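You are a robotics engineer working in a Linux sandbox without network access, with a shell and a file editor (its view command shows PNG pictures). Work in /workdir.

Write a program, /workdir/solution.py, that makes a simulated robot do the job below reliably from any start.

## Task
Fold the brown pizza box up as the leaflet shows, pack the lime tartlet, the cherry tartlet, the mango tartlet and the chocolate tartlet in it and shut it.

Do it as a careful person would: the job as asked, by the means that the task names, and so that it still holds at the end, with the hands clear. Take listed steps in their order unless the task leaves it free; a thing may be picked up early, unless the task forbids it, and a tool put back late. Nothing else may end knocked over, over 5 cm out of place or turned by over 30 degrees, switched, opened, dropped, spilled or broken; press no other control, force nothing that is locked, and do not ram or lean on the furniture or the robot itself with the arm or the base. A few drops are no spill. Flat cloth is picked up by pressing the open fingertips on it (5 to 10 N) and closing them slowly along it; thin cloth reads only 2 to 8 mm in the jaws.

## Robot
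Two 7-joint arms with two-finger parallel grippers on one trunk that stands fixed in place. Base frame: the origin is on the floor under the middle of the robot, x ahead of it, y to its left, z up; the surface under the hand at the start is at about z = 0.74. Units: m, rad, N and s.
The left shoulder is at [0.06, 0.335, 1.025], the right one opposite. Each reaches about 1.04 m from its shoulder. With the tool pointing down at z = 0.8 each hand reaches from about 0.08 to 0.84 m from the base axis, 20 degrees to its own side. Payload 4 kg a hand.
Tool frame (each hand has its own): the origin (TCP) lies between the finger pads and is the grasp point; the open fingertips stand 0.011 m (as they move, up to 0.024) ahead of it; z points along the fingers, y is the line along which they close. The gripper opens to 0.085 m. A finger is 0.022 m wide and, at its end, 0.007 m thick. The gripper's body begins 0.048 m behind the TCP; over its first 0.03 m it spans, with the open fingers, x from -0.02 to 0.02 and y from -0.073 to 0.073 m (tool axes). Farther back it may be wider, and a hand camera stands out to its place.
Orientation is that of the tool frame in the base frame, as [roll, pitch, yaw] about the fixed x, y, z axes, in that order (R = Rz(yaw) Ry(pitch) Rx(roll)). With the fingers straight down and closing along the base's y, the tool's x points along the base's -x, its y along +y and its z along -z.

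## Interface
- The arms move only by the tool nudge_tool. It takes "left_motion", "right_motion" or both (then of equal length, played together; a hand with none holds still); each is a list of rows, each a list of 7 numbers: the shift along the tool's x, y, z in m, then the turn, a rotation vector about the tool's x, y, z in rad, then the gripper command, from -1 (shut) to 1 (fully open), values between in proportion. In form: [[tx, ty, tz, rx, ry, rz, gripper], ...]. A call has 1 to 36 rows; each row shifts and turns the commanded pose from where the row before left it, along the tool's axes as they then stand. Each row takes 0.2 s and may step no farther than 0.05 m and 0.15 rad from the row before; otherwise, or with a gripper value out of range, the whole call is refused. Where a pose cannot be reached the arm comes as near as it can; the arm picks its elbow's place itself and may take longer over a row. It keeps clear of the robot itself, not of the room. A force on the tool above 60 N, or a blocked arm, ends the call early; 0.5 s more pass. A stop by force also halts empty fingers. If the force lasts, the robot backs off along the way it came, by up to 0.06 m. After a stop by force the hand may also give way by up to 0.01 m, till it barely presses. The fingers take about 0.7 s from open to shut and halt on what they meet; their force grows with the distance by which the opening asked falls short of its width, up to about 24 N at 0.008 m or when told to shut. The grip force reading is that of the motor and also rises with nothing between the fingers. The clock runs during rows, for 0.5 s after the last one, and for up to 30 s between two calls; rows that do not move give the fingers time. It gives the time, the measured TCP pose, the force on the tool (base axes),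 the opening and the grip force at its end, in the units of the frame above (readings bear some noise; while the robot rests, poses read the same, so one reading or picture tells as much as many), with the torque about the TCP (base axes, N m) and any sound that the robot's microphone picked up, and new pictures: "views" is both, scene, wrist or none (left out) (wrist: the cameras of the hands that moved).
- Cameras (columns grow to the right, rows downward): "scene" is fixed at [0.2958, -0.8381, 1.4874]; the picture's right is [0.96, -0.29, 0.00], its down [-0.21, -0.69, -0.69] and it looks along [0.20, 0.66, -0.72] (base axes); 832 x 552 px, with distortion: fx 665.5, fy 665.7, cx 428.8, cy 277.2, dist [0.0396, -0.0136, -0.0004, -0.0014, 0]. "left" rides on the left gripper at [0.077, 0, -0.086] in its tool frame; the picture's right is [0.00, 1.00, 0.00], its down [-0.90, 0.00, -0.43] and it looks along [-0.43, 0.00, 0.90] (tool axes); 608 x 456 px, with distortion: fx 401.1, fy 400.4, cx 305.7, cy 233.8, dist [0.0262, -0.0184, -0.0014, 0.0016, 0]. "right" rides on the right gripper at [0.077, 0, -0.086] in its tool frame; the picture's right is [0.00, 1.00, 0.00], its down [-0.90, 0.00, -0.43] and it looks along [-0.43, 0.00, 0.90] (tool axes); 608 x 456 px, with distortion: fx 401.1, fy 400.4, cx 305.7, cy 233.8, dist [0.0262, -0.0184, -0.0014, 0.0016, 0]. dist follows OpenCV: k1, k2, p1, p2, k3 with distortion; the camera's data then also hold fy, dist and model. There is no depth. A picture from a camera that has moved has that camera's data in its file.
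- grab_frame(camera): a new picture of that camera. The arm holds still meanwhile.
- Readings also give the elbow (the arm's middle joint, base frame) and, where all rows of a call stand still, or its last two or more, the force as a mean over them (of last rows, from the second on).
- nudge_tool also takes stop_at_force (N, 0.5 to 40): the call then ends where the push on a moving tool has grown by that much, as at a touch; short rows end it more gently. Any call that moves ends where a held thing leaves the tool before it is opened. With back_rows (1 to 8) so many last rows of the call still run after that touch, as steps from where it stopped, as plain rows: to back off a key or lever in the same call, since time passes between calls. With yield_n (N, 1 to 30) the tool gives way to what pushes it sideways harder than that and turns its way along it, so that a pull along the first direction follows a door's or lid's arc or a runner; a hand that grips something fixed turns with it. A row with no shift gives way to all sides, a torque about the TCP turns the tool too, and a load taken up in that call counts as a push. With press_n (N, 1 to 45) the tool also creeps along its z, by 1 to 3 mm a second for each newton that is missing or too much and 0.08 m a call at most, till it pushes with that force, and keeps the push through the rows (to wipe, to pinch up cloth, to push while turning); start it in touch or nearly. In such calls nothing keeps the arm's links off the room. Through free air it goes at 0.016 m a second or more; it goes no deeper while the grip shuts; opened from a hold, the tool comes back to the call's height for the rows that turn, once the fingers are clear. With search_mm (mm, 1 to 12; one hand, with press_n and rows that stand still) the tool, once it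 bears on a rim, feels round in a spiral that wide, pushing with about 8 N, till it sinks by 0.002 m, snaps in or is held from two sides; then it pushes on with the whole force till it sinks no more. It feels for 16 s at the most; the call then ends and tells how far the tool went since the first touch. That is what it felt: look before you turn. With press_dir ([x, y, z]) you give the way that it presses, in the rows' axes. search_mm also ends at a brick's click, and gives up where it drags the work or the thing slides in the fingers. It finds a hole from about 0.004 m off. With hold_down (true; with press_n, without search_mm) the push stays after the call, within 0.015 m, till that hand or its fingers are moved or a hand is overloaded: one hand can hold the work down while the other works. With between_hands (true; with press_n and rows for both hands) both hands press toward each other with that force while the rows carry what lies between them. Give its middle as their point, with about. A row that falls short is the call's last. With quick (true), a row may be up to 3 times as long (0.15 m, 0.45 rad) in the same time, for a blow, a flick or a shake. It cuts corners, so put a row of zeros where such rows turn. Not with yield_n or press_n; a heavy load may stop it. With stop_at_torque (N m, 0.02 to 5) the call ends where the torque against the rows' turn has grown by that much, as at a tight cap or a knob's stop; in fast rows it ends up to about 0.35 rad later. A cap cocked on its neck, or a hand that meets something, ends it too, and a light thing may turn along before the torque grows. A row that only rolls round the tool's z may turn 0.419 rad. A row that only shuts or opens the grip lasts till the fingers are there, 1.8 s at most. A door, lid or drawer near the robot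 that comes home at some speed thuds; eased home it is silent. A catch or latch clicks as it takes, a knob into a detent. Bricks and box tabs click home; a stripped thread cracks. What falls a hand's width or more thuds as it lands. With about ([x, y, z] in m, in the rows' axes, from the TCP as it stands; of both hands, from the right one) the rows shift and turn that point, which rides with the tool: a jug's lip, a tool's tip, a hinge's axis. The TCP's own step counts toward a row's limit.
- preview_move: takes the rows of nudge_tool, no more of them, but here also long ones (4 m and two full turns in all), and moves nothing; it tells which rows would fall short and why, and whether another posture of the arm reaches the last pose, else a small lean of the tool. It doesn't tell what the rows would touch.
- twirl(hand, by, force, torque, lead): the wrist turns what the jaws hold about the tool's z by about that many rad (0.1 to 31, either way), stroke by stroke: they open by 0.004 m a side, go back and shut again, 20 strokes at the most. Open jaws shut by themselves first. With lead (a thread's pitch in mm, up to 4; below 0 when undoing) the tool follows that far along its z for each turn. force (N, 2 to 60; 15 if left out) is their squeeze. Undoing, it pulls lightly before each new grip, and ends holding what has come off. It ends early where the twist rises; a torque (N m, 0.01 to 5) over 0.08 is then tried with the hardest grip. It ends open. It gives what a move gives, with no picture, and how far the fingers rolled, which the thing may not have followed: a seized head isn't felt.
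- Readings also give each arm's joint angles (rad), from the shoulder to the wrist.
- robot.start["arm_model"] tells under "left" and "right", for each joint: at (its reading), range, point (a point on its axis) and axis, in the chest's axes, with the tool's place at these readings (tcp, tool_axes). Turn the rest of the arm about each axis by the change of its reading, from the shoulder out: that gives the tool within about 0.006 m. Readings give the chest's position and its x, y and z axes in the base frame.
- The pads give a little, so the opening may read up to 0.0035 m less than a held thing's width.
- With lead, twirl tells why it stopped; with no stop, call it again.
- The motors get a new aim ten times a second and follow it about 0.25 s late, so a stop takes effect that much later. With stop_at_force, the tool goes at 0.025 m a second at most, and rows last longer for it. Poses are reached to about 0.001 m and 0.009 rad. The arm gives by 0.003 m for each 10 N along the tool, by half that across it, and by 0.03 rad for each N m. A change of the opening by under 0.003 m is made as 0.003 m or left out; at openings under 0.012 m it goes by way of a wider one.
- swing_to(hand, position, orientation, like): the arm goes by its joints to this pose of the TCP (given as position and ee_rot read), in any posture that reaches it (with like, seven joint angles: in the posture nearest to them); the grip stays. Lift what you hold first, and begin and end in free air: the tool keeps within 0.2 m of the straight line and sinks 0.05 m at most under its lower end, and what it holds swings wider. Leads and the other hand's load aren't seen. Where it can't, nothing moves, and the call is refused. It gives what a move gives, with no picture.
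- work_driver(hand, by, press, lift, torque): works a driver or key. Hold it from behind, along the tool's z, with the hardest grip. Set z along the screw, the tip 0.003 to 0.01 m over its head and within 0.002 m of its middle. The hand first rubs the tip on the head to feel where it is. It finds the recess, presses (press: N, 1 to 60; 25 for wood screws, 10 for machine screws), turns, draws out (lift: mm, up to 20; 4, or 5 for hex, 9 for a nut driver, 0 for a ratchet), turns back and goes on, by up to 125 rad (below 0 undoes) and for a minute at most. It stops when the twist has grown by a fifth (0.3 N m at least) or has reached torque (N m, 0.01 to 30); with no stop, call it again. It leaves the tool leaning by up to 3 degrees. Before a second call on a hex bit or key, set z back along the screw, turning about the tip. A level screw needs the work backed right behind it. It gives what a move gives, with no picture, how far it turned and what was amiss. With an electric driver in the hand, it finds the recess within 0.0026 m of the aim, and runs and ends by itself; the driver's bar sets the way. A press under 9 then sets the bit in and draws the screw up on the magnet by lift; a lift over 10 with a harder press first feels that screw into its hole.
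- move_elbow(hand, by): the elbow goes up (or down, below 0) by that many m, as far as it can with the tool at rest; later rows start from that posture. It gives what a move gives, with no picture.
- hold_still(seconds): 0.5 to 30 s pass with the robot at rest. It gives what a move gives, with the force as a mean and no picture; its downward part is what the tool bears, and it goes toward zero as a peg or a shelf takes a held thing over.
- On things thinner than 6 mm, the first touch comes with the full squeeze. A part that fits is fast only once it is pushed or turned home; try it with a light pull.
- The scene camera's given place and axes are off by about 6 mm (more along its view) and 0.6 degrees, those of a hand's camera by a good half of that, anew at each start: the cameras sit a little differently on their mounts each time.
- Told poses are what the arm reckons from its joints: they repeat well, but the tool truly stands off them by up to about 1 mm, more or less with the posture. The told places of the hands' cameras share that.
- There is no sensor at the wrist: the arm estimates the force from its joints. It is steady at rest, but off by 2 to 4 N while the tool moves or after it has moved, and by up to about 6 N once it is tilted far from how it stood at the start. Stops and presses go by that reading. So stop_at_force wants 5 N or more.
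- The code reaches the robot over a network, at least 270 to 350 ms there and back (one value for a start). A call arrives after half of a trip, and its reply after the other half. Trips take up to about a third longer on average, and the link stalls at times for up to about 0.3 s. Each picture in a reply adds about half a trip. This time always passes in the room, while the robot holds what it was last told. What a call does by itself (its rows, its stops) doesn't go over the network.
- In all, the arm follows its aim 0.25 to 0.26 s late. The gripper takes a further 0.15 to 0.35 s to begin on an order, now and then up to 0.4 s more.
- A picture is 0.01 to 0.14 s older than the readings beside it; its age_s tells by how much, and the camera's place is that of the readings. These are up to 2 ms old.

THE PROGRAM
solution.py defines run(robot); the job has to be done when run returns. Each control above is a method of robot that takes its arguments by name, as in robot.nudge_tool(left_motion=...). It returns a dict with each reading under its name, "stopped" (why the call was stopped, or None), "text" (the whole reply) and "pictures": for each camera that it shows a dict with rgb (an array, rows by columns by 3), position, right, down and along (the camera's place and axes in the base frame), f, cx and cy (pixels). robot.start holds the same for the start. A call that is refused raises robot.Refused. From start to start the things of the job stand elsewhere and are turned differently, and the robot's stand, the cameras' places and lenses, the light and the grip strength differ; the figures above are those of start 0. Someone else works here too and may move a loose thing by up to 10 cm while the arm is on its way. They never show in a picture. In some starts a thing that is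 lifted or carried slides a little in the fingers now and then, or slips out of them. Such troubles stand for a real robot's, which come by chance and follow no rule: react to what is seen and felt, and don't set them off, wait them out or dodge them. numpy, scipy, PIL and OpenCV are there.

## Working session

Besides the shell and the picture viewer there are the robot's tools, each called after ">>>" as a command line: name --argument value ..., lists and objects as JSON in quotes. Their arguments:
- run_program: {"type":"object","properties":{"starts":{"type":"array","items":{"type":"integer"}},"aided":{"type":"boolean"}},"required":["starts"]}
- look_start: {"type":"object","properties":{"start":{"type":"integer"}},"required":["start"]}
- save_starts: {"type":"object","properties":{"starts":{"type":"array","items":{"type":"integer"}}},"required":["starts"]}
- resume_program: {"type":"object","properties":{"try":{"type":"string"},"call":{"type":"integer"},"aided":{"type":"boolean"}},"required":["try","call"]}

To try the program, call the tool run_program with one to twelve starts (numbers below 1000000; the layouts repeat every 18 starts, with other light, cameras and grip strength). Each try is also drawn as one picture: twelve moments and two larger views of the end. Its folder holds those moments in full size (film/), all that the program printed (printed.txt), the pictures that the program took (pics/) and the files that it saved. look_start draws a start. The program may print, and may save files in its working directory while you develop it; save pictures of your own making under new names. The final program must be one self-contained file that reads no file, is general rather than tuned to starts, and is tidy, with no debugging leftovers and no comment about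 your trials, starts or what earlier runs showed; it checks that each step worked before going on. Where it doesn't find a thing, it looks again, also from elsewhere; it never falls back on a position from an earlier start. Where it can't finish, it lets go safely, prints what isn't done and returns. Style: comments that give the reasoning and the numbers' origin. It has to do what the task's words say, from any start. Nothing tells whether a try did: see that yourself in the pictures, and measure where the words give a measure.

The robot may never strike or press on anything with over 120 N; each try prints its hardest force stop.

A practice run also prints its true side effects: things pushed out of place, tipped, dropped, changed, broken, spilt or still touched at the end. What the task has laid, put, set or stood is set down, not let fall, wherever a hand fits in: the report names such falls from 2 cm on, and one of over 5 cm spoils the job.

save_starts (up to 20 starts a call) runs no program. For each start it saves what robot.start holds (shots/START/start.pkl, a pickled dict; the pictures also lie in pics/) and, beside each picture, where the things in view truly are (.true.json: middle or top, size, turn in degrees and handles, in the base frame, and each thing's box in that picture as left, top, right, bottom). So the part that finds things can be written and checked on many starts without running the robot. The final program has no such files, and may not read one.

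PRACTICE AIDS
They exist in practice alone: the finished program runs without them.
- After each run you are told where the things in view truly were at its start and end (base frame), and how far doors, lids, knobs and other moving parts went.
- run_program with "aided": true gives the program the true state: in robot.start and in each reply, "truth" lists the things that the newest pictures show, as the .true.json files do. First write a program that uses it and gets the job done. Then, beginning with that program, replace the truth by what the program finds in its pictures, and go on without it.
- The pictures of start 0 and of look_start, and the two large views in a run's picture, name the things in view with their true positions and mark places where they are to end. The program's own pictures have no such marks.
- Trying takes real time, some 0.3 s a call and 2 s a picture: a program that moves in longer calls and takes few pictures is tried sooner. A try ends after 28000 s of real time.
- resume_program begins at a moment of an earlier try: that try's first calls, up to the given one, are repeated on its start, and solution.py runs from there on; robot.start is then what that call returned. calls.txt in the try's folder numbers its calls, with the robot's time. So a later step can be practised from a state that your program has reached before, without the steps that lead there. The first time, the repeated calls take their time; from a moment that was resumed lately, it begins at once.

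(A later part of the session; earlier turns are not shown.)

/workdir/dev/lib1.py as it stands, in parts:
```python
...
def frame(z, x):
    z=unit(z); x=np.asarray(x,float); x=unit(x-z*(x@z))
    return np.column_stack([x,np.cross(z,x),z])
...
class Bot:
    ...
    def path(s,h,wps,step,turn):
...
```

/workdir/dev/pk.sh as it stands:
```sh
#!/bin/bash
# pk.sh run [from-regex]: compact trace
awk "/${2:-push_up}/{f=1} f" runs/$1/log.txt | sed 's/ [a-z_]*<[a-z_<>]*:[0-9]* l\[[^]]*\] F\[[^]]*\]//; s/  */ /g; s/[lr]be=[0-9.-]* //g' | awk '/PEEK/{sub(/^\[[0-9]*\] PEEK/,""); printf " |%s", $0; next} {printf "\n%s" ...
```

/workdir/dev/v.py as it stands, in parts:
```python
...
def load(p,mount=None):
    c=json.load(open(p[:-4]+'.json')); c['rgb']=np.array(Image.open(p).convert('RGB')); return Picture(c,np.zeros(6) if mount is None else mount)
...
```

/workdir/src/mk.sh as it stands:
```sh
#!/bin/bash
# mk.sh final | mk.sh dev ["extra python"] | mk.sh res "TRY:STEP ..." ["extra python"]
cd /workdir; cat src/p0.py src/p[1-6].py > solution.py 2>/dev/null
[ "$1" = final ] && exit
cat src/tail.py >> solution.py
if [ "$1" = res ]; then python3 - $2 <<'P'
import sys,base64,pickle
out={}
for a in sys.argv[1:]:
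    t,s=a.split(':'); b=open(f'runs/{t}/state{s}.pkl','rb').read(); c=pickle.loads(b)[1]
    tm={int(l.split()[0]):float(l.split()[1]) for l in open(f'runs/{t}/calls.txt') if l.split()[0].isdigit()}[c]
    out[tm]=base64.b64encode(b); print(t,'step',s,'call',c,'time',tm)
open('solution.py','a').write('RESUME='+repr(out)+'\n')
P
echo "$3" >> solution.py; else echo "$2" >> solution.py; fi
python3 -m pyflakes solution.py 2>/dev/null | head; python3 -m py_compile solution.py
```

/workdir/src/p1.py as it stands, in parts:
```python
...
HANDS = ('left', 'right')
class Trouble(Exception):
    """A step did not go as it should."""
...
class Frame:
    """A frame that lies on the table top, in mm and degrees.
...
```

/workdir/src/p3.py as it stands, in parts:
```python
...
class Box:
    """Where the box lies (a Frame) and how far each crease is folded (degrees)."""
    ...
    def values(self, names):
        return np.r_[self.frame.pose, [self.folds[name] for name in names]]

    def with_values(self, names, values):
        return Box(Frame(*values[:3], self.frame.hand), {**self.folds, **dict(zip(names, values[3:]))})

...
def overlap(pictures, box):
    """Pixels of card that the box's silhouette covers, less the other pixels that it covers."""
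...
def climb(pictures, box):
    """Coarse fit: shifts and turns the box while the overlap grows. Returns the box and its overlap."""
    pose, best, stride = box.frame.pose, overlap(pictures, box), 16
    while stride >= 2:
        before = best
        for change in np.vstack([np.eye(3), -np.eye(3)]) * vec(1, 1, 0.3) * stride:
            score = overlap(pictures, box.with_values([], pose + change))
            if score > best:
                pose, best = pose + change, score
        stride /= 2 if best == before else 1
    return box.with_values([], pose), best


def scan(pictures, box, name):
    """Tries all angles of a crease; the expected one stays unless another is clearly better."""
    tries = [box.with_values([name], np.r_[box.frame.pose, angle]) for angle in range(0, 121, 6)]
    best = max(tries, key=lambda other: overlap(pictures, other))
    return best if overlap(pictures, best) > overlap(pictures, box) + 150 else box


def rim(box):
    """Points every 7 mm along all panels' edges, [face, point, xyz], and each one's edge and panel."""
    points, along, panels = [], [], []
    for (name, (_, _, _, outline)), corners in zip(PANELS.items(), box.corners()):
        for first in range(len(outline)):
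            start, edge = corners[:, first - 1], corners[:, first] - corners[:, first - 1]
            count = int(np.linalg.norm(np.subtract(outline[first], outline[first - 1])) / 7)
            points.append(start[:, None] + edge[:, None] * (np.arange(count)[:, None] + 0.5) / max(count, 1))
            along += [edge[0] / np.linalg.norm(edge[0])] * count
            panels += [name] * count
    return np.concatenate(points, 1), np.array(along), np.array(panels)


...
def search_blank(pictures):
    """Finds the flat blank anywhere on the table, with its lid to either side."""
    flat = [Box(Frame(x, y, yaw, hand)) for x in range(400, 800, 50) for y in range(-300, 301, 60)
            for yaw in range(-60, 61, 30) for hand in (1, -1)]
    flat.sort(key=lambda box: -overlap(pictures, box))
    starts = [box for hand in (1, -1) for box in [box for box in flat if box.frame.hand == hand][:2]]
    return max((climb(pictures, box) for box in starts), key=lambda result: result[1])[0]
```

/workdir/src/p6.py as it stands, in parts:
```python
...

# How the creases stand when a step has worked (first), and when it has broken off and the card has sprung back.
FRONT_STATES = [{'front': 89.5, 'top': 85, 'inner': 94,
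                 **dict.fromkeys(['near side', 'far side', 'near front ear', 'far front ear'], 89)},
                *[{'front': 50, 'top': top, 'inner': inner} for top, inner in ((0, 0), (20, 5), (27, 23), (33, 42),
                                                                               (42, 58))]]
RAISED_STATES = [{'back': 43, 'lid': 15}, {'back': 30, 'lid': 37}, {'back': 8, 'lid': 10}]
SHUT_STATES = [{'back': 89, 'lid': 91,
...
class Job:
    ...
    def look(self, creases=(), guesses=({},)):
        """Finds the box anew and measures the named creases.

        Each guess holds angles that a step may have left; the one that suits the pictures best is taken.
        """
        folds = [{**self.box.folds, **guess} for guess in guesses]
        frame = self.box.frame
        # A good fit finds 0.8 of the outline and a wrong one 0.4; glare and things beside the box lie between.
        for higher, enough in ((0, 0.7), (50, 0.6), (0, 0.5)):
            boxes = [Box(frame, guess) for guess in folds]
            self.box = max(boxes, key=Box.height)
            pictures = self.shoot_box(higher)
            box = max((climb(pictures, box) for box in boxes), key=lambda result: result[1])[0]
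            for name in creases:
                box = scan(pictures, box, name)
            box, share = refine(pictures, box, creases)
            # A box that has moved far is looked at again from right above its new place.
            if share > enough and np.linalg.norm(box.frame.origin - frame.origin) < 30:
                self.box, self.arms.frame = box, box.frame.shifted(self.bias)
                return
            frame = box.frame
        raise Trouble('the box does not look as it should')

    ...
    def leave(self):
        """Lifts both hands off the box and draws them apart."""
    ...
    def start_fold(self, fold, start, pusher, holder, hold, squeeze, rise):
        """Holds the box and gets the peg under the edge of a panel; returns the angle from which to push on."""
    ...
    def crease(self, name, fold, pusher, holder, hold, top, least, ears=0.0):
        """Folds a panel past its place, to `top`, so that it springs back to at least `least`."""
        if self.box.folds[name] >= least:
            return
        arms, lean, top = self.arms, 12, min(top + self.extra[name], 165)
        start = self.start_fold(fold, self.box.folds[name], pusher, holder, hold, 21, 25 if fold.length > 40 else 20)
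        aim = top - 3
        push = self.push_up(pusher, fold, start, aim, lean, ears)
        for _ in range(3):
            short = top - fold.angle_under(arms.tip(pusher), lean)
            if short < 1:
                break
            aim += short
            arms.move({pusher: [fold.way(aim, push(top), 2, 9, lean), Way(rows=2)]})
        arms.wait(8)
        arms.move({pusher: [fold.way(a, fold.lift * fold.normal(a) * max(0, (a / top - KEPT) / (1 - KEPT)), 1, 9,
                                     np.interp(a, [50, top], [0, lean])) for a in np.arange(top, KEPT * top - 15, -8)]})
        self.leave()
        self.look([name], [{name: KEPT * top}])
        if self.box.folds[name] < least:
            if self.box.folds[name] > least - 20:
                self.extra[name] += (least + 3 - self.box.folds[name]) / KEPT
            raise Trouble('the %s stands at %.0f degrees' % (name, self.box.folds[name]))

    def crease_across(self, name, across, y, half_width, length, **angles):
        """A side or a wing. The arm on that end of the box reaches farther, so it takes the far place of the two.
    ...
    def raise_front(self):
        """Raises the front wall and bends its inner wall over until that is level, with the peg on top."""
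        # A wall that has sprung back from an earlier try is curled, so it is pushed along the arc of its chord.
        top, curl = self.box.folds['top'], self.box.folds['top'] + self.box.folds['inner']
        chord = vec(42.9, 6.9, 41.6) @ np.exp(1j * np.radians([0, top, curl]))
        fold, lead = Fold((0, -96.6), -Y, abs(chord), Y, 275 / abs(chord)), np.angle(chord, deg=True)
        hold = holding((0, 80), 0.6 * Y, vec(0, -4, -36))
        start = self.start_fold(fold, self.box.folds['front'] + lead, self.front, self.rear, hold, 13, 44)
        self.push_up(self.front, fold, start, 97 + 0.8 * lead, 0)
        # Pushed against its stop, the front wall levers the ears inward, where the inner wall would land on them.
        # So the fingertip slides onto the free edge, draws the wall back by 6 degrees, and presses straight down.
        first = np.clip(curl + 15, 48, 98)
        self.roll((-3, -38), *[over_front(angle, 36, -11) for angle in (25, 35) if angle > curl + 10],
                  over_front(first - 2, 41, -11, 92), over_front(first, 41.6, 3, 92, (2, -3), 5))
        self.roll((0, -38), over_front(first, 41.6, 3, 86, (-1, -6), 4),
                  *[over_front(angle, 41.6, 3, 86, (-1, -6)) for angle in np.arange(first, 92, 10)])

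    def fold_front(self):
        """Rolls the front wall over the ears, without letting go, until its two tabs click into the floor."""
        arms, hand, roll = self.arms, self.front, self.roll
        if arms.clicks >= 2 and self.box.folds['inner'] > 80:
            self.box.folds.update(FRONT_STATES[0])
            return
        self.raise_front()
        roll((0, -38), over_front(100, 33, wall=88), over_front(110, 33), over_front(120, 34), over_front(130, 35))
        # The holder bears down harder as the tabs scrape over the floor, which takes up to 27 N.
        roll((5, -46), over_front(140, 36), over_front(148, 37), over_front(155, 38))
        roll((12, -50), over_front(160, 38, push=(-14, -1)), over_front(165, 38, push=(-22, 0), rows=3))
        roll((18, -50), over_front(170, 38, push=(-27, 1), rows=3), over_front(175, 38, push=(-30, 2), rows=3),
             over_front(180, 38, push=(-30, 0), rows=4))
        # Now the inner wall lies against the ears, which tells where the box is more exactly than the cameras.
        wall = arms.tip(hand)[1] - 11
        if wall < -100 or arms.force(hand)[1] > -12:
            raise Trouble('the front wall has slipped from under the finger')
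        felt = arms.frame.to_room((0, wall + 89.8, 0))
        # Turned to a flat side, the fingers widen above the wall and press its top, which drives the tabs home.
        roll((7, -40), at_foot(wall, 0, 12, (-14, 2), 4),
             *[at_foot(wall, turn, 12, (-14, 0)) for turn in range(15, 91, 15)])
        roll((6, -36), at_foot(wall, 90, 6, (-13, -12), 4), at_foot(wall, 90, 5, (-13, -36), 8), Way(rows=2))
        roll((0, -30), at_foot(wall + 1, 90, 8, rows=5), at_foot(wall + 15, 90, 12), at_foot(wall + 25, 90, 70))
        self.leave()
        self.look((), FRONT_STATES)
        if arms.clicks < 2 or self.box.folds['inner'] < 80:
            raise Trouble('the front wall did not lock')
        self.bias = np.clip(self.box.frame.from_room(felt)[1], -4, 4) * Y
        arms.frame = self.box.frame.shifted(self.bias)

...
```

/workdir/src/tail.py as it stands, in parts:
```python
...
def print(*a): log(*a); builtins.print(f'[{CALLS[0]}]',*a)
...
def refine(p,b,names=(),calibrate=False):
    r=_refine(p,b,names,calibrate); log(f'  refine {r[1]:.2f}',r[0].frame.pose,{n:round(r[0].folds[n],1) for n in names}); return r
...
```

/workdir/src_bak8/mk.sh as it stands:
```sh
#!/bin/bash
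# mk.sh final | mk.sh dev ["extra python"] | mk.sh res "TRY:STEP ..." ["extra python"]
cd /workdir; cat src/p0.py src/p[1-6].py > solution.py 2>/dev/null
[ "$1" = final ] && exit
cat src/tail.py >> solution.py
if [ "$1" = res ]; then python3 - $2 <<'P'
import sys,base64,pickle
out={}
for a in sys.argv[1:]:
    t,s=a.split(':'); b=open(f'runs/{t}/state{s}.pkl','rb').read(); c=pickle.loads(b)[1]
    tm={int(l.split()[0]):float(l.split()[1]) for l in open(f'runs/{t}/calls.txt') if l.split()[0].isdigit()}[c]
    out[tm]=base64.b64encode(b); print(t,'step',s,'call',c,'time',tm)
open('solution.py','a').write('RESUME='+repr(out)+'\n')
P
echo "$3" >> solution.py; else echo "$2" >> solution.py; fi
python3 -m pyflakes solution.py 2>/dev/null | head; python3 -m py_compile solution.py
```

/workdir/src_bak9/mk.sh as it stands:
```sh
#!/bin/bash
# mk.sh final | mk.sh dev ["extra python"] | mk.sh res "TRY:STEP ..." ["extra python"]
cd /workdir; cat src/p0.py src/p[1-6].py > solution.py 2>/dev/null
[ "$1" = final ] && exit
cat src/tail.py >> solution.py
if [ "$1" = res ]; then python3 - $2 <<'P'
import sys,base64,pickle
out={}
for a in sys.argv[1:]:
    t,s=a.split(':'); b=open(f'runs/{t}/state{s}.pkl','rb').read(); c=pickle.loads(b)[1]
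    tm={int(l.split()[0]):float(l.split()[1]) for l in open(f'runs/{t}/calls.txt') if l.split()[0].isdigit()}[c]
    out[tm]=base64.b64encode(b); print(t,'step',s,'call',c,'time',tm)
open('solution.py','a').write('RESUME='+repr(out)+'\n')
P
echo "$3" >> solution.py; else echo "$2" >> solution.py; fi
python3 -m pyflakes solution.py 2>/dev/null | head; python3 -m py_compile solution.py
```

```bash
cd /workdir; ls runs/075_start46/pics | grep right.png | tr '\n' ' '; ls runs/080_start46/pics | grep right.png| tr '\n' ' '; cat > dev/t14.py <<'E'
import sys,pickle; sys.path.insert(0,'/workdir/dev'); from v import *
LOCK={'front': 89.5, 'top': 85, 'inner': 94,**dict.fromkeys(['near side', 'far side', 'near front ear', 'far front ear'], 89)}
G=[LOCK]+[{'front': 50, 'top': top, 'inner': inner} for top, inner in ((0, 0), (20, 5), (27, 23), (33, 42),(42, 58))]
for st,d,n,note in [a.split(':') for a in sys.argv[1:]]:
    _,c,s,_=pickle.load(open(f'runs/{st}/state6.pkl','rb')); pose,hand,folds=s['box']
    P=[load(f'runs/{d}/pics/{n}_{h}.png',s['mounts'][h]) for h in HANDS]; print(d,n,note); t=time.time()
    for g in G:
        b,o=climb(P,Box(Frame(*pose,hand),{**folds,**g})); b=scan(P,b,'front'); o2=overlap(P,b); f=b.folds['front']; b,sh=refine(P,b,['front'])
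        print('  ',g['top'],g['inner'],'climb',o,'scan',f,o2,'refined',b.values(['front']),round(sh,2),overlap(P,b))
    print(time.time()-t)
E
python3 dev/t14.py 075_start32:081_start32:111:50/13/0 075_start32:081_start32:147:52/26/17 075_start32:075_start32:114:14/21/44
```

```text
000_right.png 001_right.png 002_right.png 004_right.png 007_right.png 025_right.png 031_right.png 055_right.png 075_right.png 088_right.png 101_right.png 120_right.png 121_right.png 132_right.png 150_right.png 168_right.png 184_right.png 187_right.png 188_right.png 189_right.png 193_right.png 194_right.png 195_right.png 197_right.png 198_right.png 199_right.png 202_right.png 203_right.png 204_right.png 206_right.png 207_right.png 208_right.png 104_right.png 105_right.png 130_right.png 081_start32 111 50/13/0
   85 94 climb 121656 scan 18.0 128789 refined [524.3 -55.1  -2.6  48.8] 0.5 127600
   0 0 climb 139309 scan 54.0 139609 refined [524.2 -55.1  -2.6  58.1] 0.84 139658
   20 5 climb 138962 scan 42.0 139906 refined [524.3 -55.2  -2.6  43.7] 0.87 139847
   27 23 climb 134099 scan 24.0 138944 refined [524.6 -55.3  -2.5  20.6] 0.73 139049
   33 42 climb 130451 scan 0.0 137409 refined [524.4 -55.2  -2.6  27.1] 0.65 134732
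   42 58 climb 130177 scan 0.0 133693 refined [524.4 -55.2  -2.6   5. ] 0.68 133063
2.365652561187744
081_start32 147 52/26/17
   85 94 climb 122321 scan 18.0 129188 refined [525.6 -53.9  -1.8  20.8] 0.46 129069
   0 0 climb 130566 scan 78.0 134585 refined [523.  -53.7  -2.4  77.1] 0.81 135256
   20 5 climb 131949 scan 60.0 134716 refined [522.5 -53.7  -2.5  63. ] 0.87 135736
   27 23 climb 135062 scan 48.0 135455 refined [522.1 -53.6  -2.6  47.3] 0.89 136048
   33 42 climb 131074 scan 30.0 134982 refined [522.8 -53.7  -2.4  27. ] 0.8 135523
   42 58 climb 130685 scan 0.0 134286 refined [522.5 -53.7  -2.5  -9.8] 0.83 134794
2.419496536254883
075_start32 114 14/21/44
   85 94 climb 122550 scan 18.0 129724 refined [524.3 -55.2  -2.7  32.7] 0.4 129498
   0 0 climb 131723 scan 72.0 134577 refined [525.4 -55.3  -2.4  74. ] 0.88 135259
   20 5 climb 133065 scan 60.0 135328 refined [525.5 -55.3  -2.4  59.8] 0.9 135612
   27 23 climb 134042 scan 42.0 135015 refined [525.4 -55.3  -2.4  43.5] 0.94 136056
   33 42 climb 130559 scan 24.0 135873 refined [525.4 -55.3  -2.4  21.9] 0.93 136233
   42 58 climb 130183 scan 0.0 134106 refined [525.4 -55.3  -2.4  -5.7] 0.75 134432
2.0134949684143066
```

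```bash
cd /workdir; python3 - <<'E'
p=open('src/p6.py').read()
p=p.replace('''            box = max((climb(pictures, box) for box in boxes), key=lambda result: result[1])[0]
            for name in creases:
                box = scan(pictures, box, name)
            box, share = refine(pictures, box, creases)
''','''            box, share = refine(pictures, best_fit(pictures, boxes, creases), creases)
''')
p=p.replace('''                *[{'front': 50, 'top': top, 'inner': inner} for top, inner in ((0, 0), (20, 5), (27, 23), (33, 42),
                                                                               (42, 58))]]''','''                {'top': 0, 'inner': 0},
                *[{'front': 45, 'top': 18 + inner / 2.5, 'inner': inner} for inner in (5, 23, 42, 60)]]''')
p=p.replace('''        start = self.start_fold(fold, self.box.folds['front'] + lead, self.front, self.rear, hold, 13, 44)
''','''        start = self.start_fold(fold, min(self.box.folds['front'] + lead, 12), self.front, self.rear, hold, 13, 44)
''')
open('src/p6.py','w').write(p)
p=open('src/p3.py').read()
p=p.replace('''    """Coarse fit: shifts and turns the box while the overlap grows. Returns the box and its overlap."""''','''    """Shifts and turns the box while the overlap grows."""''')
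p=p.replace("    return box.with_values([], pose), best\n","    return box.with_values([], pose)\n")
p=p.replace('''def rim(box):''','''def best_fit(pictures, boxes, creases=()):
    """Coarse fit: of several guesses at the box, each one placed and bent to suit the pictures, the best."""
    boxes = [climb(pictures, box) for box in boxes]
    for name in creases:
        boxes = [scan(pictures, box, name) for box in boxes]
    return max(boxes, key=lambda box: overlap(pictures, box))


def rim(box):''')
p=p.replace("    return max((climb(pictures, box) for box in starts), key=lambda result: result[1])[0]","    return best_fit(pictures, starts)")
open('src/p3.py','w').write(p)
E
grep -n "climb" src/*.py; src/mk.sh res "075_start32:6" "STOP=7; TRIES=6
BREAK=[1,2,3,4]
_roll=Job.roll
def roll(self,hp,*ways):
    _roll(self,hp,*ways); f=sys._getframe(1); z=self.arms.tip(self.front)
    stage={(-3,-38):1,(0,-38):2 if f.f_code.co_name=='raise_front' else 3,(18,-50):4}.get(hp,0)
    peek(self,f'stage{stage} '+str([round(self.box.folds[n]) for n in('top','inner')]),'scene')
    if BREAK and stage==BREAK[0]: BREAK.pop(0); raise Trouble('test %d'%stage)
Job.roll=roll
"
```

```text
src/p3.py:136:def climb(pictures, box):
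src/p3.py:158:    boxes = [climb(pictures, box) for box in boxes]
075_start32 step 6 call 67 time 261.7
```

>>> resume_program --try "075_start32" --call 67 --aided true

```text
start 32: the program ran to its end; ended at 466 s after 79 calls; force stops 0; side effects: none; picture: runs/082_start32/film.png
truly, at the start (base frame, m): brown pizza box middle [0.636, -0.062, 0.741], turned 31.0 degrees; lime tartlet middle [0.49, 0.384, 0.755], turned -75.0 degrees; brown pizza box inside top [0.635, -0.06, 0.743], turned 31.0 degrees; cherry tartlet middle [0.669, -0.346, 0.755], turned 83.0 degrees; mango tartlet middle [0.739, 0.329, 0.755], turned 162.0 degrees; chocolate tartlet middle [0.815, -0.337, 0.755], turned 76.0 degrees; brown pizza box left side middle [0.538, -0.119, 0.741], turned to 0.0 degrees (shut 90.0, open 0.0); brown pizza box left front ear middle [0.599, -0.223, 0.741], turned to 0.0 degrees (shut 90.0, open 0.0); brown pizza box right lid wing middle [0.606, 0.193, 0.741], turned to 0.0 degrees (shut 90.0, open 0.0); brown pizza box lid flap middle [0.463, 0.231, 0.741], turned to 0.0 degrees (shut 90.0, open 0.0); brown pizza box lid middle [0.518, 0.137, 0.741], turned to 0.0 degrees (shut 90.0, open 0.0); brown pizza box left back ear middle [0.478, -0.018, 0.741], turned to 0.0 degrees (shut 90.0, open 0.0); brown pizza box front wall middle [0.696, -0.164, 0.741], turned to -0.0 degrees (shut 90.0, open 0.0); brown pizza box wall top middle [0.708, -0.185, 0.741], turned to 0.0 degrees (shut 90.0, open 0.0); brown pizza box inner wall middle [0.721, -0.206, 0.741], turned to 0.0 degrees (shut 90.0, open 0.0); brown pizza box right back ear middle [0.673, 0.097, 0.741], turned to 0.0 degrees (shut 90.0, open 0.0)
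truly, at the end (base frame, m): brown pizza box middle [0.524, -0.053, 0.741], turned -2.0 degrees; lime tartlet middle [0.49, 0.384, 0.755], turned -75.0 degrees; brown pizza box inside top [0.524, -0.051, 0.743], turned -2.0 degrees; cherry tartlet middle [0.669, -0.346, 0.755], turned 83.0 degrees; mango tartlet middle [0.739, 0.329, 0.755], turned 162.0 degrees; chocolate tartlet middle [0.815, -0.337, 0.755], turned 76.0 degrees; brown pizza box wall top middle [0.521, -0.147, 0.785], turned to 82.1 degrees (shut 90.0, open 0.0); brown pizza box inner wall middle [0.521, -0.143, 0.764], turned to 96.9 degrees (shut 90.0, open 0.0); brown pizza box front wall middle [0.521, -0.15, 0.763], turned to 89.4 degrees (shut 90.0, open 0.0); brown pizza box lid middle [0.53, 0.178, 0.742], turned to -0.3 degrees (shut 90.0, open 0.0); brown pizza box left side middle [0.432, -0.051, 0.763], turned to 88.7 degrees (shut 90.0, open 0.0); brown pizza box right side middle [0.616, -0.056, 0.763], turned to 88.7 degrees (shut 90.0, open 0.0); brown pizza box lid flap middle [0.533, 0.287, 0.742], turned to 0.0 degrees (shut 90.0, open 0.0); brown pizza box right lid wing middle [0.634, 0.178, 0.742], turned to 0.1 degrees (shut 90.0, open 0.0); brown pizza box left lid wing middle [0.426, 0.184, 0.742], turned to 0.1 degrees (shut 90.0, open 0.0); brown pizza box left back ear middle [0.459, 0.044, 0.763], turned to 84.7 degrees (shut 90.0, open 0.0)
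truly, parts that move: brown pizza box left side turns from 90 (shut) to 0 (open) degrees: 0 at the start, 0 to 88.7 on the way, 88.7 at the end; brown pizza box left front ear turns from 90 (shut) to 0 (open) degrees: 0 at the start, 0 to 104.8 on the way, 89.5 at the end; brown pizza box right lid wing turns from 90 (shut) to 0 (open) degrees: 0 at the start, 0 to 0.1 on the way, 0.1 at the end; brown pizza box lid flap turns from 90 (shut) to 0 (open) degrees: 0 at the start, 0 to 0 on the way, 0 at the end; brown pizza box lid turns from 90 (shut) to 0 (open) degrees: 0 at the start, -0.3 to 0.1 on the way, -0.3 at the end; brown pizza box left back ear turns from 90 (shut) to 0 (open) degrees: 0 at the start, 0 to 84.8 on the way, 84.7 at the end; brown pizza box front wall turns from 90 (shut) to 0 (open) degrees: -0 at the start, -0 to 91.6 on the way, 89.4 at the end; brown pizza box wall top turns from 90 (shut) to 0 (open) degrees: 0 at the start, 0 to 82.6 on the way, 82.1 at the end
[79]   trouble: test 1
[89]   trouble: test 2
[101]   trouble: test 3
[119]   trouble: test 4
[146] finished
```

```bash
cd /workdir; dev/pk.sh $(ls runs | tail -1) | grep -v refine
```

```text
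[77] 296s r[ -0.4 -97.8 83.2] F[-0.4 2.6 -3. ]
[78] 299s r[ -0.9 -57.1 78.5] F[-1.4 1.4 -4.1] | stage1 [0, 0] fw=91.6 iw=11.7 lfe=104.7 ls=84.0 rfe=96.5 rs=79.0 wt=34.3 [2.1 0.7]
[79] trouble: test 1
[80] 302s r[ -0.7 -57.2 129.1] F[-1.3 -0.4 -0.4]
[81] 306s r[ 522.3 -118.7 229.1] F[-0.5 -0.7 -0.6]
[81] LOOK box[524.2 -55.4 -2.6] err[-2.8 0.6] yaw-2.0 front=43.8/50.2 bias0.0 | fw=50.2 lfe=85.4 ls=84.0 rfe=78.1 rs=79.0 wt=13.8
[82] 312s r[ -0.3 -205.8 120.3] F[-1.1 -0.7 -1.1]
[83] 313s r[ -1. -205.9 25.9] F[-1.1 -0.6 -1.7]
[84] 315s r[ -1.3 -206. 26.5] F[-0.8 -0.6 -1.4]
[85] 322s r[ -0.9 -84.3 77.8] F[-0.7 1.8 -2.5]
[86] 324s r[ -1.1 -56.9 77.8] F[-2.2 1.1 -2.3] | stage1 [20, 5] fw=91.6 iw=10.9 lfe=102.5 ls=83.3 rfe=97.0 rs=78.9 wt=35.9 [ 1.8 -0.6]
[88] 328s r[ -1.1 -48.3 48.9] F[-1.6 -0.8 -5.7] | stage2 [20, 5] fw=86.3 iw=39.4 lfe=90.5 ls=83.3 rfe=91.8 rs=82.1 wt=55.9 [ 1.8 -0.6]
[89] trouble: test 2
[90] 331s r[ -1.8 -47.9 128.9] F[-0.7 -0.2 -1.3]
[91] 335s r[ 521. -116.9 229.2] F[-2.5 -0.5 -1.1]
[91] LOOK box[524.6 -54.9 -2.4] err[-1.4 0.1] yaw-2.0 front=77.3/51.8 bias0.0 | fw=51.8 iw=17.1 lfe=85.4 ls=83.3 rfe=81.1 rs=82.2 wt=26.5
[92] 340s r[ -0.8 -207.7 119.5] F[-1.7 -1. -0.2]
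[93] 342s r[ -0.5 -207.8 26.9] F[-1.2 -0.4 -0.6]
[94] 344s r[ -0.6 -207.7 27.6] F[-1.1 -0.3 -0.5]
[95] 351s r[ -0.8 -97.2 83.2] F[-1.5 1.8 0.2]
[96] 354s r[ -1.6 -57.7 77.2] F[ 0.2 -0.1 -1.2] | stage1 [0, 0] fw=51.7 iw=17.4 lfe=85.3 ls=83.3 rfe=80.3 rs=81.1 wt=26.7 [ 1.4 -0.1]
[98] 358s r[ -1.8 -50.9 45.6] F[-1.4 -0.5 -0.1] | stage2 [0, 0] fw=51.7 iw=17.4 lfe=85.3 ls=83.3 rfe=80.3 rs=81.1 wt=26.7 [ 1.4 -0.1]
[100] 361s r[ -1.6 -55.7 19.4] F[-2.1 -0.6 -1.1] | stage3 [0, 0] fw=51.7 iw=17.4 lfe=85.3 ls=83.3 rfe=80.3 rs=81.1 wt=26.7 [ 1.4 -0.1]
[101] trouble: test 3
[102] 364s r[ -1.4 -53.1 129.4] F[-0.5 -0.7 -1.5]
[103] 368s r[ 521.3 -117.2 229.8] F[-1.3 -0.8 0.4]
[103] LOOK box[524.7 -54.7 -2.2] err[-0.3 0.3] yaw-2.0 front=77.5/51.5 bias0.0 | fw=51.5 iw=17.4 lfe=85.3 ls=83.3 rfe=80.2 rs=81.1 wt=26.7
[104] 373s r[ -0.1 -207.7 120.4] F[-0.3 -0.4 -0.7]
[105] 375s r[ -0.2 -207.6 26.5] F[-1.5 -0.7 0.1]
[106] 377s r[ -0.4 -207.4 26.8] F[-1.4 -0.6 0.1]
[107] 384s r[ -0.9 -97.3 82.8] F[ 0.5 0.4 -2.3]
[108] 387s r[ -1.6 -56.7 76.9] F[-0.1 -0.3 -0.3] | stage1 [0, 0] fw=51.8 iw=17.4 lfe=85.3 ls=83.3 rfe=79.7 rs=80.4 wt=26.7 [ 0.3 -0.3]
[110] 391s r[ -1.3 -50.9 45.1] F[-1.2 -0.8 -2.1] | stage2 [0, 0] fw=51.8 iw=17.4 lfe=85.3 ls=83.3 rfe=79.7 rs=80.4 wt=26.7 [ 0.3 -0.3]
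[112] 394s r[ -1.5 -55.5 18.6] F[-3.1 -0.5 -0.6] | stage3 [0, 0] fw=51.7 iw=17.4 lfe=85.3 ls=83.3 rfe=79.7 rs=80.4 wt=26.7 [ 0.3 -0.3]
[114] 397s r[ -1. -66.5 6.4] F[-0.7 -0.9 -0.4] | stage0 [0, 0] fw=51.7 iw=17.4 lfe=85.3 ls=83.3 rfe=79.7 rs=80.4 wt=26.7 [ 0.3 -0.3]
[116] 399s r[ -0.3 -87.3 4.4] F[-1. -1.5 -2.6] | stage0 [0, 0] fw=51.1 iw=17.4 lfe=85.3 ls=83.3 rfe=79.5 rs=80.4 wt=26.7 [0.3 0.7]
[118] 402s r[ -0.2 -102.4 6.2] F[-0.7 -3.8 -1.7] | stage4 [0, 0] fw=15.2 iw=17.4 lfe=85.3 ls=83.3 rfe=73.6 rs=80.4 wt=26.7 [0.3 0.7]
[119] trouble: test 4
[120] 405s r[ 0.7 -85.5 129.6] F[-2.2 -0.7 1.4]
[121] 409s r[ 522.5 -116.5 229.4] F[-0.6 0.1 -1.3]
[122] 413s r[ 520.8 -113.4 279.7] F[-1.2 -0.3 -2.2]
[122] LOOK box[522.7 -51.6 -2.4] err[-1.3 0.4] yaw-2.0 front=24.1/28.8 bias0.0 | fw=28.8 iw=17.4 lfe=85.2 ls=83.3 rfe=73.6 rs=80.4 wt=26.6
[123] 419s r[ -0.2 -200.2 119.8] F[-1.5 0. -0.6]
[124] 421s r[ -0.4 -200.5 25.8] F[-0.9 -0.5 -1.4]
[125] 422s r[ -0.6 -200.4 26.1] F[-1. -0.5 -1.4]
[126] 430s r[ -1. -73.2 68.4] F[-1.2 1.1 -0.5]
[127] 432s r[ -1. -48.9 66.1] F[-1.1 1.4 -2.3] | stage1 [27, 23] fw=88.4 iw=27.1 lfe=90.8 ls=83.3 rfe=93.9 rs=78.6 wt=42.6 [ 1.3 -0.4]
[129] 435s r[ -1.1 -49.9 50.3] F[-2.1 -1. -4.5] | stage2 [27, 23] fw=82.0 iw=47.2 lfe=88.2 ls=83.3 rfe=88.4 rs=81.1 wt=51.1 [ 1.3 -0.4]
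[131] 438s r[ -0.9 -53.3 22.3] F[-1.5 -1.4 -4.2] | stage3 [27, 23] fw=86.9 iw=75.3 lfe=89.2 ls=85.7 rfe=89.2 rs=85.7 wt=61.4 [ 1.3 -0.4]
[133] 441s r[ -0.4 -63.3 9.9] F[-0.6 -2.7 -3.9] | stage0 [27, 23] fw=88.3 iw=96.1 lfe=89.4 ls=86.7 rfe=89.4 rs=86.7 wt=62.1 [ 1.3 -0.4]
[135] 443s r[ -0.5 -78.4 4. ] F[ -0.9 -11.3 1.6] | stage0 [27, 23] fw=90.2 iw=114.1 lfe=89.7 ls=87.9 rfe=89.7 rs=87.9 wt=65.7 [ 1.3 -0.4]
[137] 446s r[ -1.5 -78.9 4.9] F[ -1.9 -30.5 4.3] | stage4 [27, 23] fw=90.2 iw=114.6 lfe=89.7 ls=87.9 rfe=89.7 rs=87.9 wt=65.2 [ 1.3 -0.4]
[139] 451s r[ -5.7 -78.6 9.9] F[ 6.7 -13.9 -0.5] | stage0 [27, 23] fw=90.3 iw=115.3 lfe=89.7 ls=87.9 rfe=89.7 rs=87.9 wt=64.4 [ 2.3 -1.4]
[141] 455s r[ -2.5 -79.4 3.3] F[ -0.2 -13.4 -35. ] heard: click, click | stage0 [27, 23] fw=89.5 iw=97.9 lfe=89.5 ls=88.7 rfe=89.5 rs=88.7 wt=82.6 [ 2.3 -1.4]
[143] 459s r[ 1. -53. 68.6] F[-0.4 -0.3 0.2] | stage0 [27, 23] fw=89.4 iw=96.9 lfe=89.5 ls=88.7 rfe=89.5 rs=88.7 wt=82.1 [ 2.3 -1.4]
[145] 462s r[ 2. -102.7 108.5] F[-1.9 -0.2 -1. ]
[146] 466s r[ 521.5 -113.2 228.6] F[-1.3 0.3 -1.1]
[146] LOOK box[520.8 -53.5 -1.9] err[-3.2 -0.5] yaw-2.0 bias0.0 | fw=89.4 iw=96.9 ls=88.7 rs=88.7 wt=82.1
[146] END 6 466s box[520.8 -53.5 -1.9] err[-3.2 -0.5] yaw-2.0 front=89.5/89.4
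[146] finished
```

```bash
cd /workdir; python3 - <<'E'
p=open('src/p3.py').read()
p=p.replace('''    tries = [box.with_values([name], np.r_[box.frame.pose, angle]) for angle in range(0, 121, 6)]
''','''    highest = 54 if name == 'front' else 120        # the sides stop the front wall at 92, and it keeps 0.6 of that
    tries = [box.with_values([name], np.r_[box.frame.pose, angle]) for angle in range(0, highest + 1, 6)]
''')
open('src/p3.py','w').write(p)
E
src/mk.sh res "075_start32:6" "STOP=7; TRIES=6
BREAK=[2,3,4]
_roll=Job.roll
def roll(self,hp,*ways):
    _roll(self,hp,*ways); f=sys._getframe(1); z=self.arms.tip(self.front)
    stage={(-3,-38):1,(0,-38):2 if f.f_code.co_name=='raise_front' else 3,(18,-50):4}.get(hp,0)
    if stage: peek(self,f'stage{stage} '+str([round(self.box.folds[n]) for n in('top','inner')]),'scene')
    if BREAK and stage==BREAK[0]: BREAK.pop(0); raise Trouble('test %d'%stage)
Job.roll=roll
"
```

```text
075_start32 step 6 call 67 time 261.7
```

>>> resume_program --try "075_start32" --call 67 --aided true

```text
start 32: the program ran to its end; ended at 532 s after 105 calls; force stops 0; side effects: pie box is still touched; pie box inner is still touched; picture: runs/083_start32/film.png
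truly, at the start (base frame, m): brown pizza box middle [0.636, -0.062, 0.741], turned 31.0 degrees; lime tartlet middle [0.49, 0.384, 0.755], turned -75.0 degrees; brown pizza box inside top [0.635, -0.06, 0.743], turned 31.0 degrees; cherry tartlet middle [0.669, -0.346, 0.755], turned 83.0 degrees; mango tartlet middle [0.739, 0.329, 0.755], turned 162.0 degrees; chocolate tartlet middle [0.815, -0.337, 0.755], turned 76.0 degrees; brown pizza box left side middle [0.538, -0.119, 0.741], turned to 0.0 degrees (shut 90.0, open 0.0); brown pizza box left front ear middle [0.599, -0.223, 0.741], turned to 0.0 degrees (shut 90.0, open 0.0); brown pizza box right lid wing middle [0.606, 0.193, 0.741], turned to 0.0 degrees (shut 90.0, open 0.0); brown pizza box lid flap middle [0.463, 0.231, 0.741], turned to 0.0 degrees (shut 90.0, open 0.0); brown pizza box lid middle [0.518, 0.137, 0.741], turned to 0.0 degrees (shut 90.0, open 0.0); brown pizza box left back ear middle [0.478, -0.018, 0.741], turned to 0.0 degrees (shut 90.0, open 0.0); brown pizza box front wall middle [0.696, -0.164, 0.741], turned to -0.0 degrees (shut 90.0, open 0.0); brown pizza box wall top middle [0.708, -0.185, 0.741], turned to 0.0 degrees (shut 90.0, open 0.0); brown pizza box inner wall middle [0.721, -0.206, 0.741], turned to 0.0 degrees (shut 90.0, open 0.0); brown pizza box right back ear middle [0.673, 0.097, 0.741], turned to 0.0 degrees (shut 90.0, open 0.0)
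truly, at the end (base frame, m): brown pizza box middle [0.532, 0.008, 0.741], turned 0.0 degrees; lime tartlet middle [0.478, 0.415, 0.755], turned -77.0 degrees; brown pizza box inside top [0.532, 0.009, 0.743], turned 0.0 degrees; cherry tartlet middle [0.669, -0.346, 0.755], turned 83.0 degrees; mango tartlet middle [0.739, 0.329, 0.755], turned 162.0 degrees; chocolate tartlet middle [0.815, -0.337, 0.755], turned 76.0 degrees; brown pizza box inner wall middle [0.532, -0.105, 0.747], turned to 37.1 degrees (shut 90.0, open 0.0); brown pizza box front wall middle [0.532, -0.111, 0.744], turned to 7.0 degrees (shut 90.0, open 0.0); brown pizza box back wall middle [0.533, 0.126, 0.741], turned to 0.3 degrees (shut 90.0, open 0.0); brown pizza box wall top middle [0.532, -0.129, 0.749], turned to 143.7 degrees (shut 90.0, open 0.0); brown pizza box left front ear middle [0.459, -0.081, 0.771], turned to 100.3 degrees (shut 90.0, open 0.0); brown pizza box right front ear middle [0.606, -0.081, 0.771], turned to 100.3 degrees (shut 90.0, open 0.0); brown pizza box left back ear middle [0.457, 0.103, 0.77], turned to 84.4 degrees (shut 90.0, open 0.0); brown pizza box right back ear middle [0.609, 0.104, 0.77], turned to 82.1 degrees (shut 90.0, open 0.0); brown pizza box left side middle [0.434, 0.008, 0.762], turned to 70.0 degrees (shut 90.0, open 0.0); brown pizza box right side middle [0.631, 0.007, 0.762], turned to 69.7 degrees (shut 90.0, open 0.0)
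truly, parts that move: brown pizza box left side turns from 90 (shut) to 0 (open) degrees: 0 at the start, 0 to 88.5 on the way, 70 at the end; brown pizza box left front ear turns from 90 (shut) to 0 (open) degrees: 0 at the start, 0 to 170.6 on the way, 100.3 at the end; brown pizza box right lid wing turns from 90 (shut) to 0 (open) degrees: 0 at the start, 0 to 0.1 on the way, 0.1 at the end; brown pizza box lid flap turns from 90 (shut) to 0 (open) degrees: 0 at the start, 0 to 0 on the way, -0 at the end; brown pizza box lid turns from 90 (shut) to 0 (open) degrees: 0 at the start, -0.3 to 0.2 on the way, -0 at the end; brown pizza box left back ear turns from 90 (shut) to 0 (open) degrees: 0 at the start, 0 to 84.8 on the way, 84.4 at the end; brown pizza box front wall turns from 90 (shut) to 0 (open) degrees: -0 at the start, -0 to 123.2 on the way, 7 at the end; brown pizza box wall top turns from 90 (shut) to 0 (open) degrees: 0 at the start, 0 to 143.7 on the way, 143.7 at the end
[81]   trouble: test 2
[93]   trouble: test 3
[110]   trouble: test 4
[128]   trouble: the front wall has slipped from under the finger
[156]   trouble: the front wall has slipped from under the finger
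[172]   trouble: the front wall has slipped from under the finger
[172] FAILED 6 lock the front wall
```

```bash
cd /workdir; dev/pk.sh $(ls runs | tail -1) | grep -E "stage|LOOK|trouble|heard"
```

```text
[78] 299s r[ -0.9 -57.4 78.8] F[-0.6 2.3 -4.9] | stage1 [0, 0] fw=91.6 iw=11.8 lfe=104.6 ls=84.0 rfe=96.5 rs=79.0 wt=34.0 [2.1 0.7]
[80] 303s r[ -0.7 -48.4 48.8] F[-3.4 -1.2 -4.9] | stage2 [0, 0] fw=85.7 iw=38.5 lfe=89.2 ls=84.0 rfe=91.2 rs=82.2 wt=56.9 [2.1 0.7]
[81] trouble: test 2
[83] LOOK box[524.6 -55.4 -2.5] err[-1.4 0.6] yaw-2.0 front=46.2/50.4 bias0.0 | fw=50.4 iw=16.6 lfe=85.4 ls=84.0 rfe=80.8 rs=82.3 wt=27.1
[88] 328s r[ -1. -48.5 65.8] F[-0.3 1.5 -2.5] | stage1 [27, 23] fw=89.7 iw=25.8 lfe=92.1 ls=83.9 rfe=94.0 rs=81.6 wt=42.8 [ 1.4 -0.6]
[90] 332s r[ -1.1 -50.4 49.9] F[-0.7 -0.4 -3.9] | stage2 [27, 23] fw=81.8 iw=38.8 lfe=88.2 ls=83.9 rfe=88.6 rs=82.4 wt=59.1 [ 1.4 -0.6]
[92] 335s r[ -1.1 -53.3 20.7] F[-0.6 -2.7 -3.7] | stage3 [27, 23] fw=87.0 iw=49.4 lfe=89.3 ls=88.5 rfe=89.3 rs=88.5 wt=86.1 [ 1.4 -0.6]
[93] trouble: test 3
[95] LOOK box[523.4 -60.2 -2.5] err[-1.6 -0.2] yaw-2.0 front=39.1/50.9 bias0.0 | fw=50.9 iw=23.4 lfe=85.3 ls=87.1 rfe=84.3 rs=86.5 wt=44.3
[101] 363s r[ -0.4 -75.7 34.8] F[-0. 37.2 1.1] | stage1 [85, 94] bw=5.9 fw=103.3 iw=23.5 lfe=151.3 ls=71.1 rfe=150.8 rs=71.0 wt=42.9 [ 7.6 29.2]
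[103] 365s r[ -0.6 -73. 32.3] F[-1.3 25.8 2.2] | stage2 [85, 94] bw=5.4 fw=104.7 iw=23.5 lfe=150.0 ls=68.5 rfe=149.3 rs=68.5 wt=42.9 [ 7.6 30.2]
[105] 368s r[ -0.5 -74.4 15.8] F[-2.4 23.1 1. ] | stage3 [85, 94] fw=106.1 iw=23.4 lfe=149.4 ls=66.4 rfe=149.3 rs=66.4 wt=42.9 [ 7.6 30.2]
[109] 375s r[ -0.8 -103.8 4.8] F[-0.7 -0.4 -0.1] | stage4 [85, 94] fw=65.5 iw=21.5 lfe=88.6 ls=70.3 rfe=87.3 rs=70.1 [ 7.6 30.2]
[110] trouble: test 4
[113] LOOK box[527.2 -27.9 -1.2] err[-1.8 0.1] yaw-1.0 front=56.8/61.4 bias0.0 | fw=61.4 iw=21.5 lfe=88.5 ls=70.3 rfe=87.3 rs=70.1
[119] 407s r[ -1. -72. 33.6] F[ 1.7 32.3 1.6] | stage1 [85, 94] bw=4.7 fw=106.0 iw=21.5 lfe=151.5 ls=67.4 rfe=151.5 rs=67.4 wt=36.8 [ 6.8 30.9]
[121] 409s r[ -0.9 -68.2 32.5] F[-0.2 20.1 2.9] | stage2 [85, 94] fw=109.4 iw=21.5 lfe=152.5 ls=62.4 rfe=152.5 rs=62.4 wt=36.8 [ 6.8 30.9]
[123] 412s r[ -0.1 -61. 28.3] F[ 2.9 10.4 -18.9] | stage3 [85, 94] fw=122.7 iw=21.5 lfe=160.3 ls=44.9 rfe=160.3 rs=44.9 wt=36.8 [ 6.8 30.9]
[127] 420s r[ 1. -104.4 3.8] F[-1.4 -0.9 -1.3] | stage4 [85, 94] fw=70.7 iw=21.2 lfe=93.6 ls=65.3 rfe=93.5 rs=65.3 wt=36.6 [ 6.8 30.9]
[128] trouble: the front wall has slipped from under the finger
[131] LOOK box[531.7 5.6 -0.3] err[-1.3 0.6] yaw0.0 front=68.9/70.4 bias0.0 | fw=70.4 iw=21.2 lfe=93.5 ls=65.3 rfe=93.4 rs=65.3 wt=36.6
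[142] LOOK box[532. 5.1 -0.1] err[-1. 0.1] yaw0.0 bias0.0 | fw=70.4 iw=21.2 lfe=93.5 ls=65.4 rfe=93.4 rs=65.3 wt=36.6
[147] 480s r[ 3.3 -50.4 50.1] F[ -1.8 12. -18.7] | stage1 [42, 60] fw=104.6 iw=28.8 lfe=151.2 ls=71.6 rfe=150.1 rs=68.8 wt=43.7 [ 1. -0.1]
[149] 483s r[ 3.3 -50. 48.6] F[ -3.2 3. -18.6] | stage2 [42, 60] fw=102.9 iw=30.4 lfe=165.6 ls=71.2 rfe=165.2 rs=70.3 wt=66.4 [ 1. -0.1]
[151] 486s r[ -1.4 -52.6 21.7] F[-2.8 -1.4 -4.2] | stage3 [42, 60] fw=103.6 iw=38.0 lfe=170.6 ls=70.6 rfe=170.5 rs=70.3 wt=91.5 [ 1. -0.1]
[155] 493s r[ 0.1 -99.7 6.7] F[ 1.7 -5.6 -5.8] | stage4 [42, 60] fw=6.4 iw=39.8 lfe=100.3 ls=70.0 rfe=100.3 rs=69.7 wt=141.3 [ 1. -0.1]
[156] trouble: the front wall has slipped from under the finger
[158] LOOK box[531.4 7.1 -0.1] err[-1.6 0.1] yaw0.0 front=48.9/25.7 bias0.0 | fw=25.7 iw=38.0 lfe=107.6 ls=70.0 rfe=106.8 rs=69.7 wt=140.2
[163] 519s r[ -1.8 -43. 44. ] F[-1.6 1. -1.5] | stage1 [35, 42] fw=28.0 iw=38.0 lfe=107.6 ls=70.0 rfe=106.8 rs=69.7 wt=140.1 [ 1.6 -0.1]
[165] 521s r[ -2.2 -50.7 41.9] F[-1.3 -0. -0.6] | stage2 [35, 42] fw=28.1 iw=38.0 lfe=107.6 ls=70.0 rfe=106.8 rs=69.7 wt=140.1 [ 1.6 -0.1]
[167] 524s r[ -1.8 -54.7 18.7] F[-1.9 -0.1 -2.6] | stage3 [35, 42] fw=28.2 iw=38.0 lfe=107.6 ls=70.0 rfe=106.8 rs=69.7 wt=140.1 [ 0.6 -0.1]
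[171] 532s r[ 1.4 -101.1 7.1] F[ 0. -4.5 -4.5] | stage4 [35, 42] fw=7.0 iw=37.1 lfe=100.3 ls=70.0 rfe=100.3 rs=69.7 wt=143.7 [ 0.6 -0.1]
[172] trouble: the front wall has slipped from under the finger
```

```bash
cd /workdir; python3 - <<'E'
p=open('src/p6.py').read()
a=p.index('# How the creases stand when a step has worked'); b=p.index('RAISED_STATES =')
p=p[:a]+'''# How the creases stand when a step has worked, and when it has broken off and the card has sprung back.
LOCKED = {'front': 89.5, 'top': 85, 'inner': 94,
          **dict.fromkeys(['near side', 'far side', 'near front ear', 'far front ear'], 89)}
FRONT_STATES = [{}, *[{'front': 45, 'top': 18 + inner / 2.5, 'inner': inner} for inner in (5, 23, 42, 60)]]
'''+p[b:]
p=p.replace('''        if arms.clicks >= 2 and self.box.folds['inner'] > 80:
            self.box.folds.update(FRONT_STATES[0])
            return
''','''        if arms.clicks >= 2 and self.box.folds['front'] > 80:
            self.box.folds.update(LOCKED)
            return
''')
p=p.replace('''        self.leave()
        self.look((), FRONT_STATES)
        if arms.clicks < 2 or self.box.folds['inner'] < 80:
            raise Trouble('the front wall did not lock')
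''','''        self.leave()
        if arms.clicks < 2:
            raise Trouble("the front wall's tabs did not click home")
        self.box.folds.update(LOCKED)
        self.look((), FRONT_STATES)
        if self.box.folds['front'] < 80:
            raise Trouble('the front wall has sprung open again')
''')
p=p.replace('''        top, curl = self.box.folds['top'], self.box.folds['top'] + self.box.folds['inner']
''','''        top, curl = np.minimum(np.cumsum([self.box.folds['top'], self.box.folds['inner']]), [42, 102])
''')
open('src/p6.py','w').write(p)
E
src/mk.sh res "075_start32:6" "STOP=7; TRIES=5
BREAK=[3,4]
_roll=Job.roll
def roll(self,hp,*ways):
    _roll(self,hp,*ways); f=sys._getframe(1); z=self.arms.tip(self.front)
    stage={(-3,-38):1,(0,-38):2 if f.f_code.co_name=='raise_front' else 3,(18,-50):4}.get(hp,0)
    if stage: peek(self,f'stage{stage} '+str([round(self.box.folds[n]) for n in('top','inner')]),'scene')
    if BREAK and stage==BREAK[0]: BREAK.pop(0); raise Trouble('test %d'%stage)
Job.roll=roll
"
```

```text
075_start32 step 6 call 67 time 261.7
```

>>> resume_program --try "075_start32" --call 67 --aided true

```text
start 32: the program ran to its end; ended at 403 s after 53 calls; force stops 0; side effects: none; picture: runs/084_start32/film.png
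truly, at the start (base frame, m): brown pizza box middle [0.636, -0.062, 0.741], turned 31.0 degrees; lime tartlet middle [0.49, 0.384, 0.755], turned -75.0 degrees; brown pizza box inside top [0.635, -0.06, 0.743], turned 31.0 degrees; cherry tartlet middle [0.669, -0.346, 0.755], turned 83.0 degrees; mango tartlet middle [0.739, 0.329, 0.755], turned 162.0 degrees; chocolate tartlet middle [0.815, -0.337, 0.755], turned 76.0 degrees; brown pizza box left side middle [0.538, -0.119, 0.741], turned to 0.0 degrees (shut 90.0, open 0.0); brown pizza box left front ear middle [0.599, -0.223, 0.741], turned to 0.0 degrees (shut 90.0, open 0.0); brown pizza box right lid wing middle [0.606, 0.193, 0.741], turned to 0.0 degrees (shut 90.0, open 0.0); brown pizza box lid flap middle [0.463, 0.231, 0.741], turned to 0.0 degrees (shut 90.0, open 0.0); brown pizza box lid middle [0.518, 0.137, 0.741], turned to 0.0 degrees (shut 90.0, open 0.0); brown pizza box left back ear middle [0.478, -0.018, 0.741], turned to 0.0 degrees (shut 90.0, open 0.0); brown pizza box front wall middle [0.696, -0.164, 0.741], turned to -0.0 degrees (shut 90.0, open 0.0); brown pizza box wall top middle [0.708, -0.185, 0.741], turned to 0.0 degrees (shut 90.0, open 0.0); brown pizza box inner wall middle [0.721, -0.206, 0.741], turned to 0.0 degrees (shut 90.0, open 0.0); brown pizza box right back ear middle [0.673, 0.097, 0.741], turned to 0.0 degrees (shut 90.0, open 0.0)
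truly, at the end (base frame, m): brown pizza box middle [0.526, -0.058, 0.741], turned -2.0 degrees; lime tartlet middle [0.49, 0.384, 0.755], turned -75.0 degrees; brown pizza box inside top [0.526, -0.056, 0.743], turned -2.0 degrees; cherry tartlet middle [0.669, -0.346, 0.755], turned 83.0 degrees; mango tartlet middle [0.739, 0.329, 0.755], turned 162.0 degrees; chocolate tartlet middle [0.815, -0.337, 0.755], turned 76.0 degrees; brown pizza box wall top middle [0.523, -0.152, 0.784], turned to 90.7 degrees (shut 90.0, open 0.0); brown pizza box inner wall middle [0.523, -0.148, 0.763], turned to 88.4 degrees (shut 90.0, open 0.0); brown pizza box front wall middle [0.523, -0.155, 0.763], turned to 89.3 degrees (shut 90.0, open 0.0); brown pizza box lid middle [0.532, 0.173, 0.742], turned to -0.4 degrees (shut 90.0, open 0.0); brown pizza box left side middle [0.434, -0.056, 0.763], turned to 89.9 degrees (shut 90.0, open 0.0); brown pizza box right side middle [0.617, -0.061, 0.763], turned to 89.9 degrees (shut 90.0, open 0.0); brown pizza box lid flap middle [0.535, 0.282, 0.742], turned to 0.0 degrees (shut 90.0, open 0.0); brown pizza box left lid wing middle [0.428, 0.179, 0.742], turned to 0.1 degrees (shut 90.0, open 0.0); brown pizza box right lid wing middle [0.636, 0.173, 0.742], turned to 0.1 degrees (shut 90.0, open 0.0); brown pizza box left back ear middle [0.461, 0.039, 0.763], turned to 84.7 degrees (shut 90.0, open 0.0)
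truly, parts that move: brown pizza box left side turns from 90 (shut) to 0 (open) degrees: 0 at the start, 0 to 90 on the way, 89.9 at the end; brown pizza box left front ear turns from 90 (shut) to 0 (open) degrees: 0 at the start, 0 to 104.9 on the way, 89.5 at the end; brown pizza box right lid wing turns from 90 (shut) to 0 (open) degrees: 0 at the start, 0 to 0.1 on the way, 0.1 at the end; brown pizza box lid flap turns from 90 (shut) to 0 (open) degrees: 0 at the start, 0 to 0 on the way, 0 at the end; brown pizza box lid turns from 90 (shut) to 0 (open) degrees: 0 at the start, -0.4 to 0.1 on the way, -0.4 at the end; brown pizza box left back ear turns from 90 (shut) to 0 (open) degrees: 0 at the start, 0 to 84.8 on the way, 84.7 at the end; brown pizza box front wall turns from 90 (shut) to 0 (open) degrees: -0 at the start, -0 to 91.6 on the way, 89.3 at the end; brown pizza box wall top turns from 90 (shut) to 0 (open) degrees: 0 at the start, 0 to 97.4 on the way, 90.7 at the end
[83]   trouble: test 3
[99]   trouble: test 4
[120] finished
```

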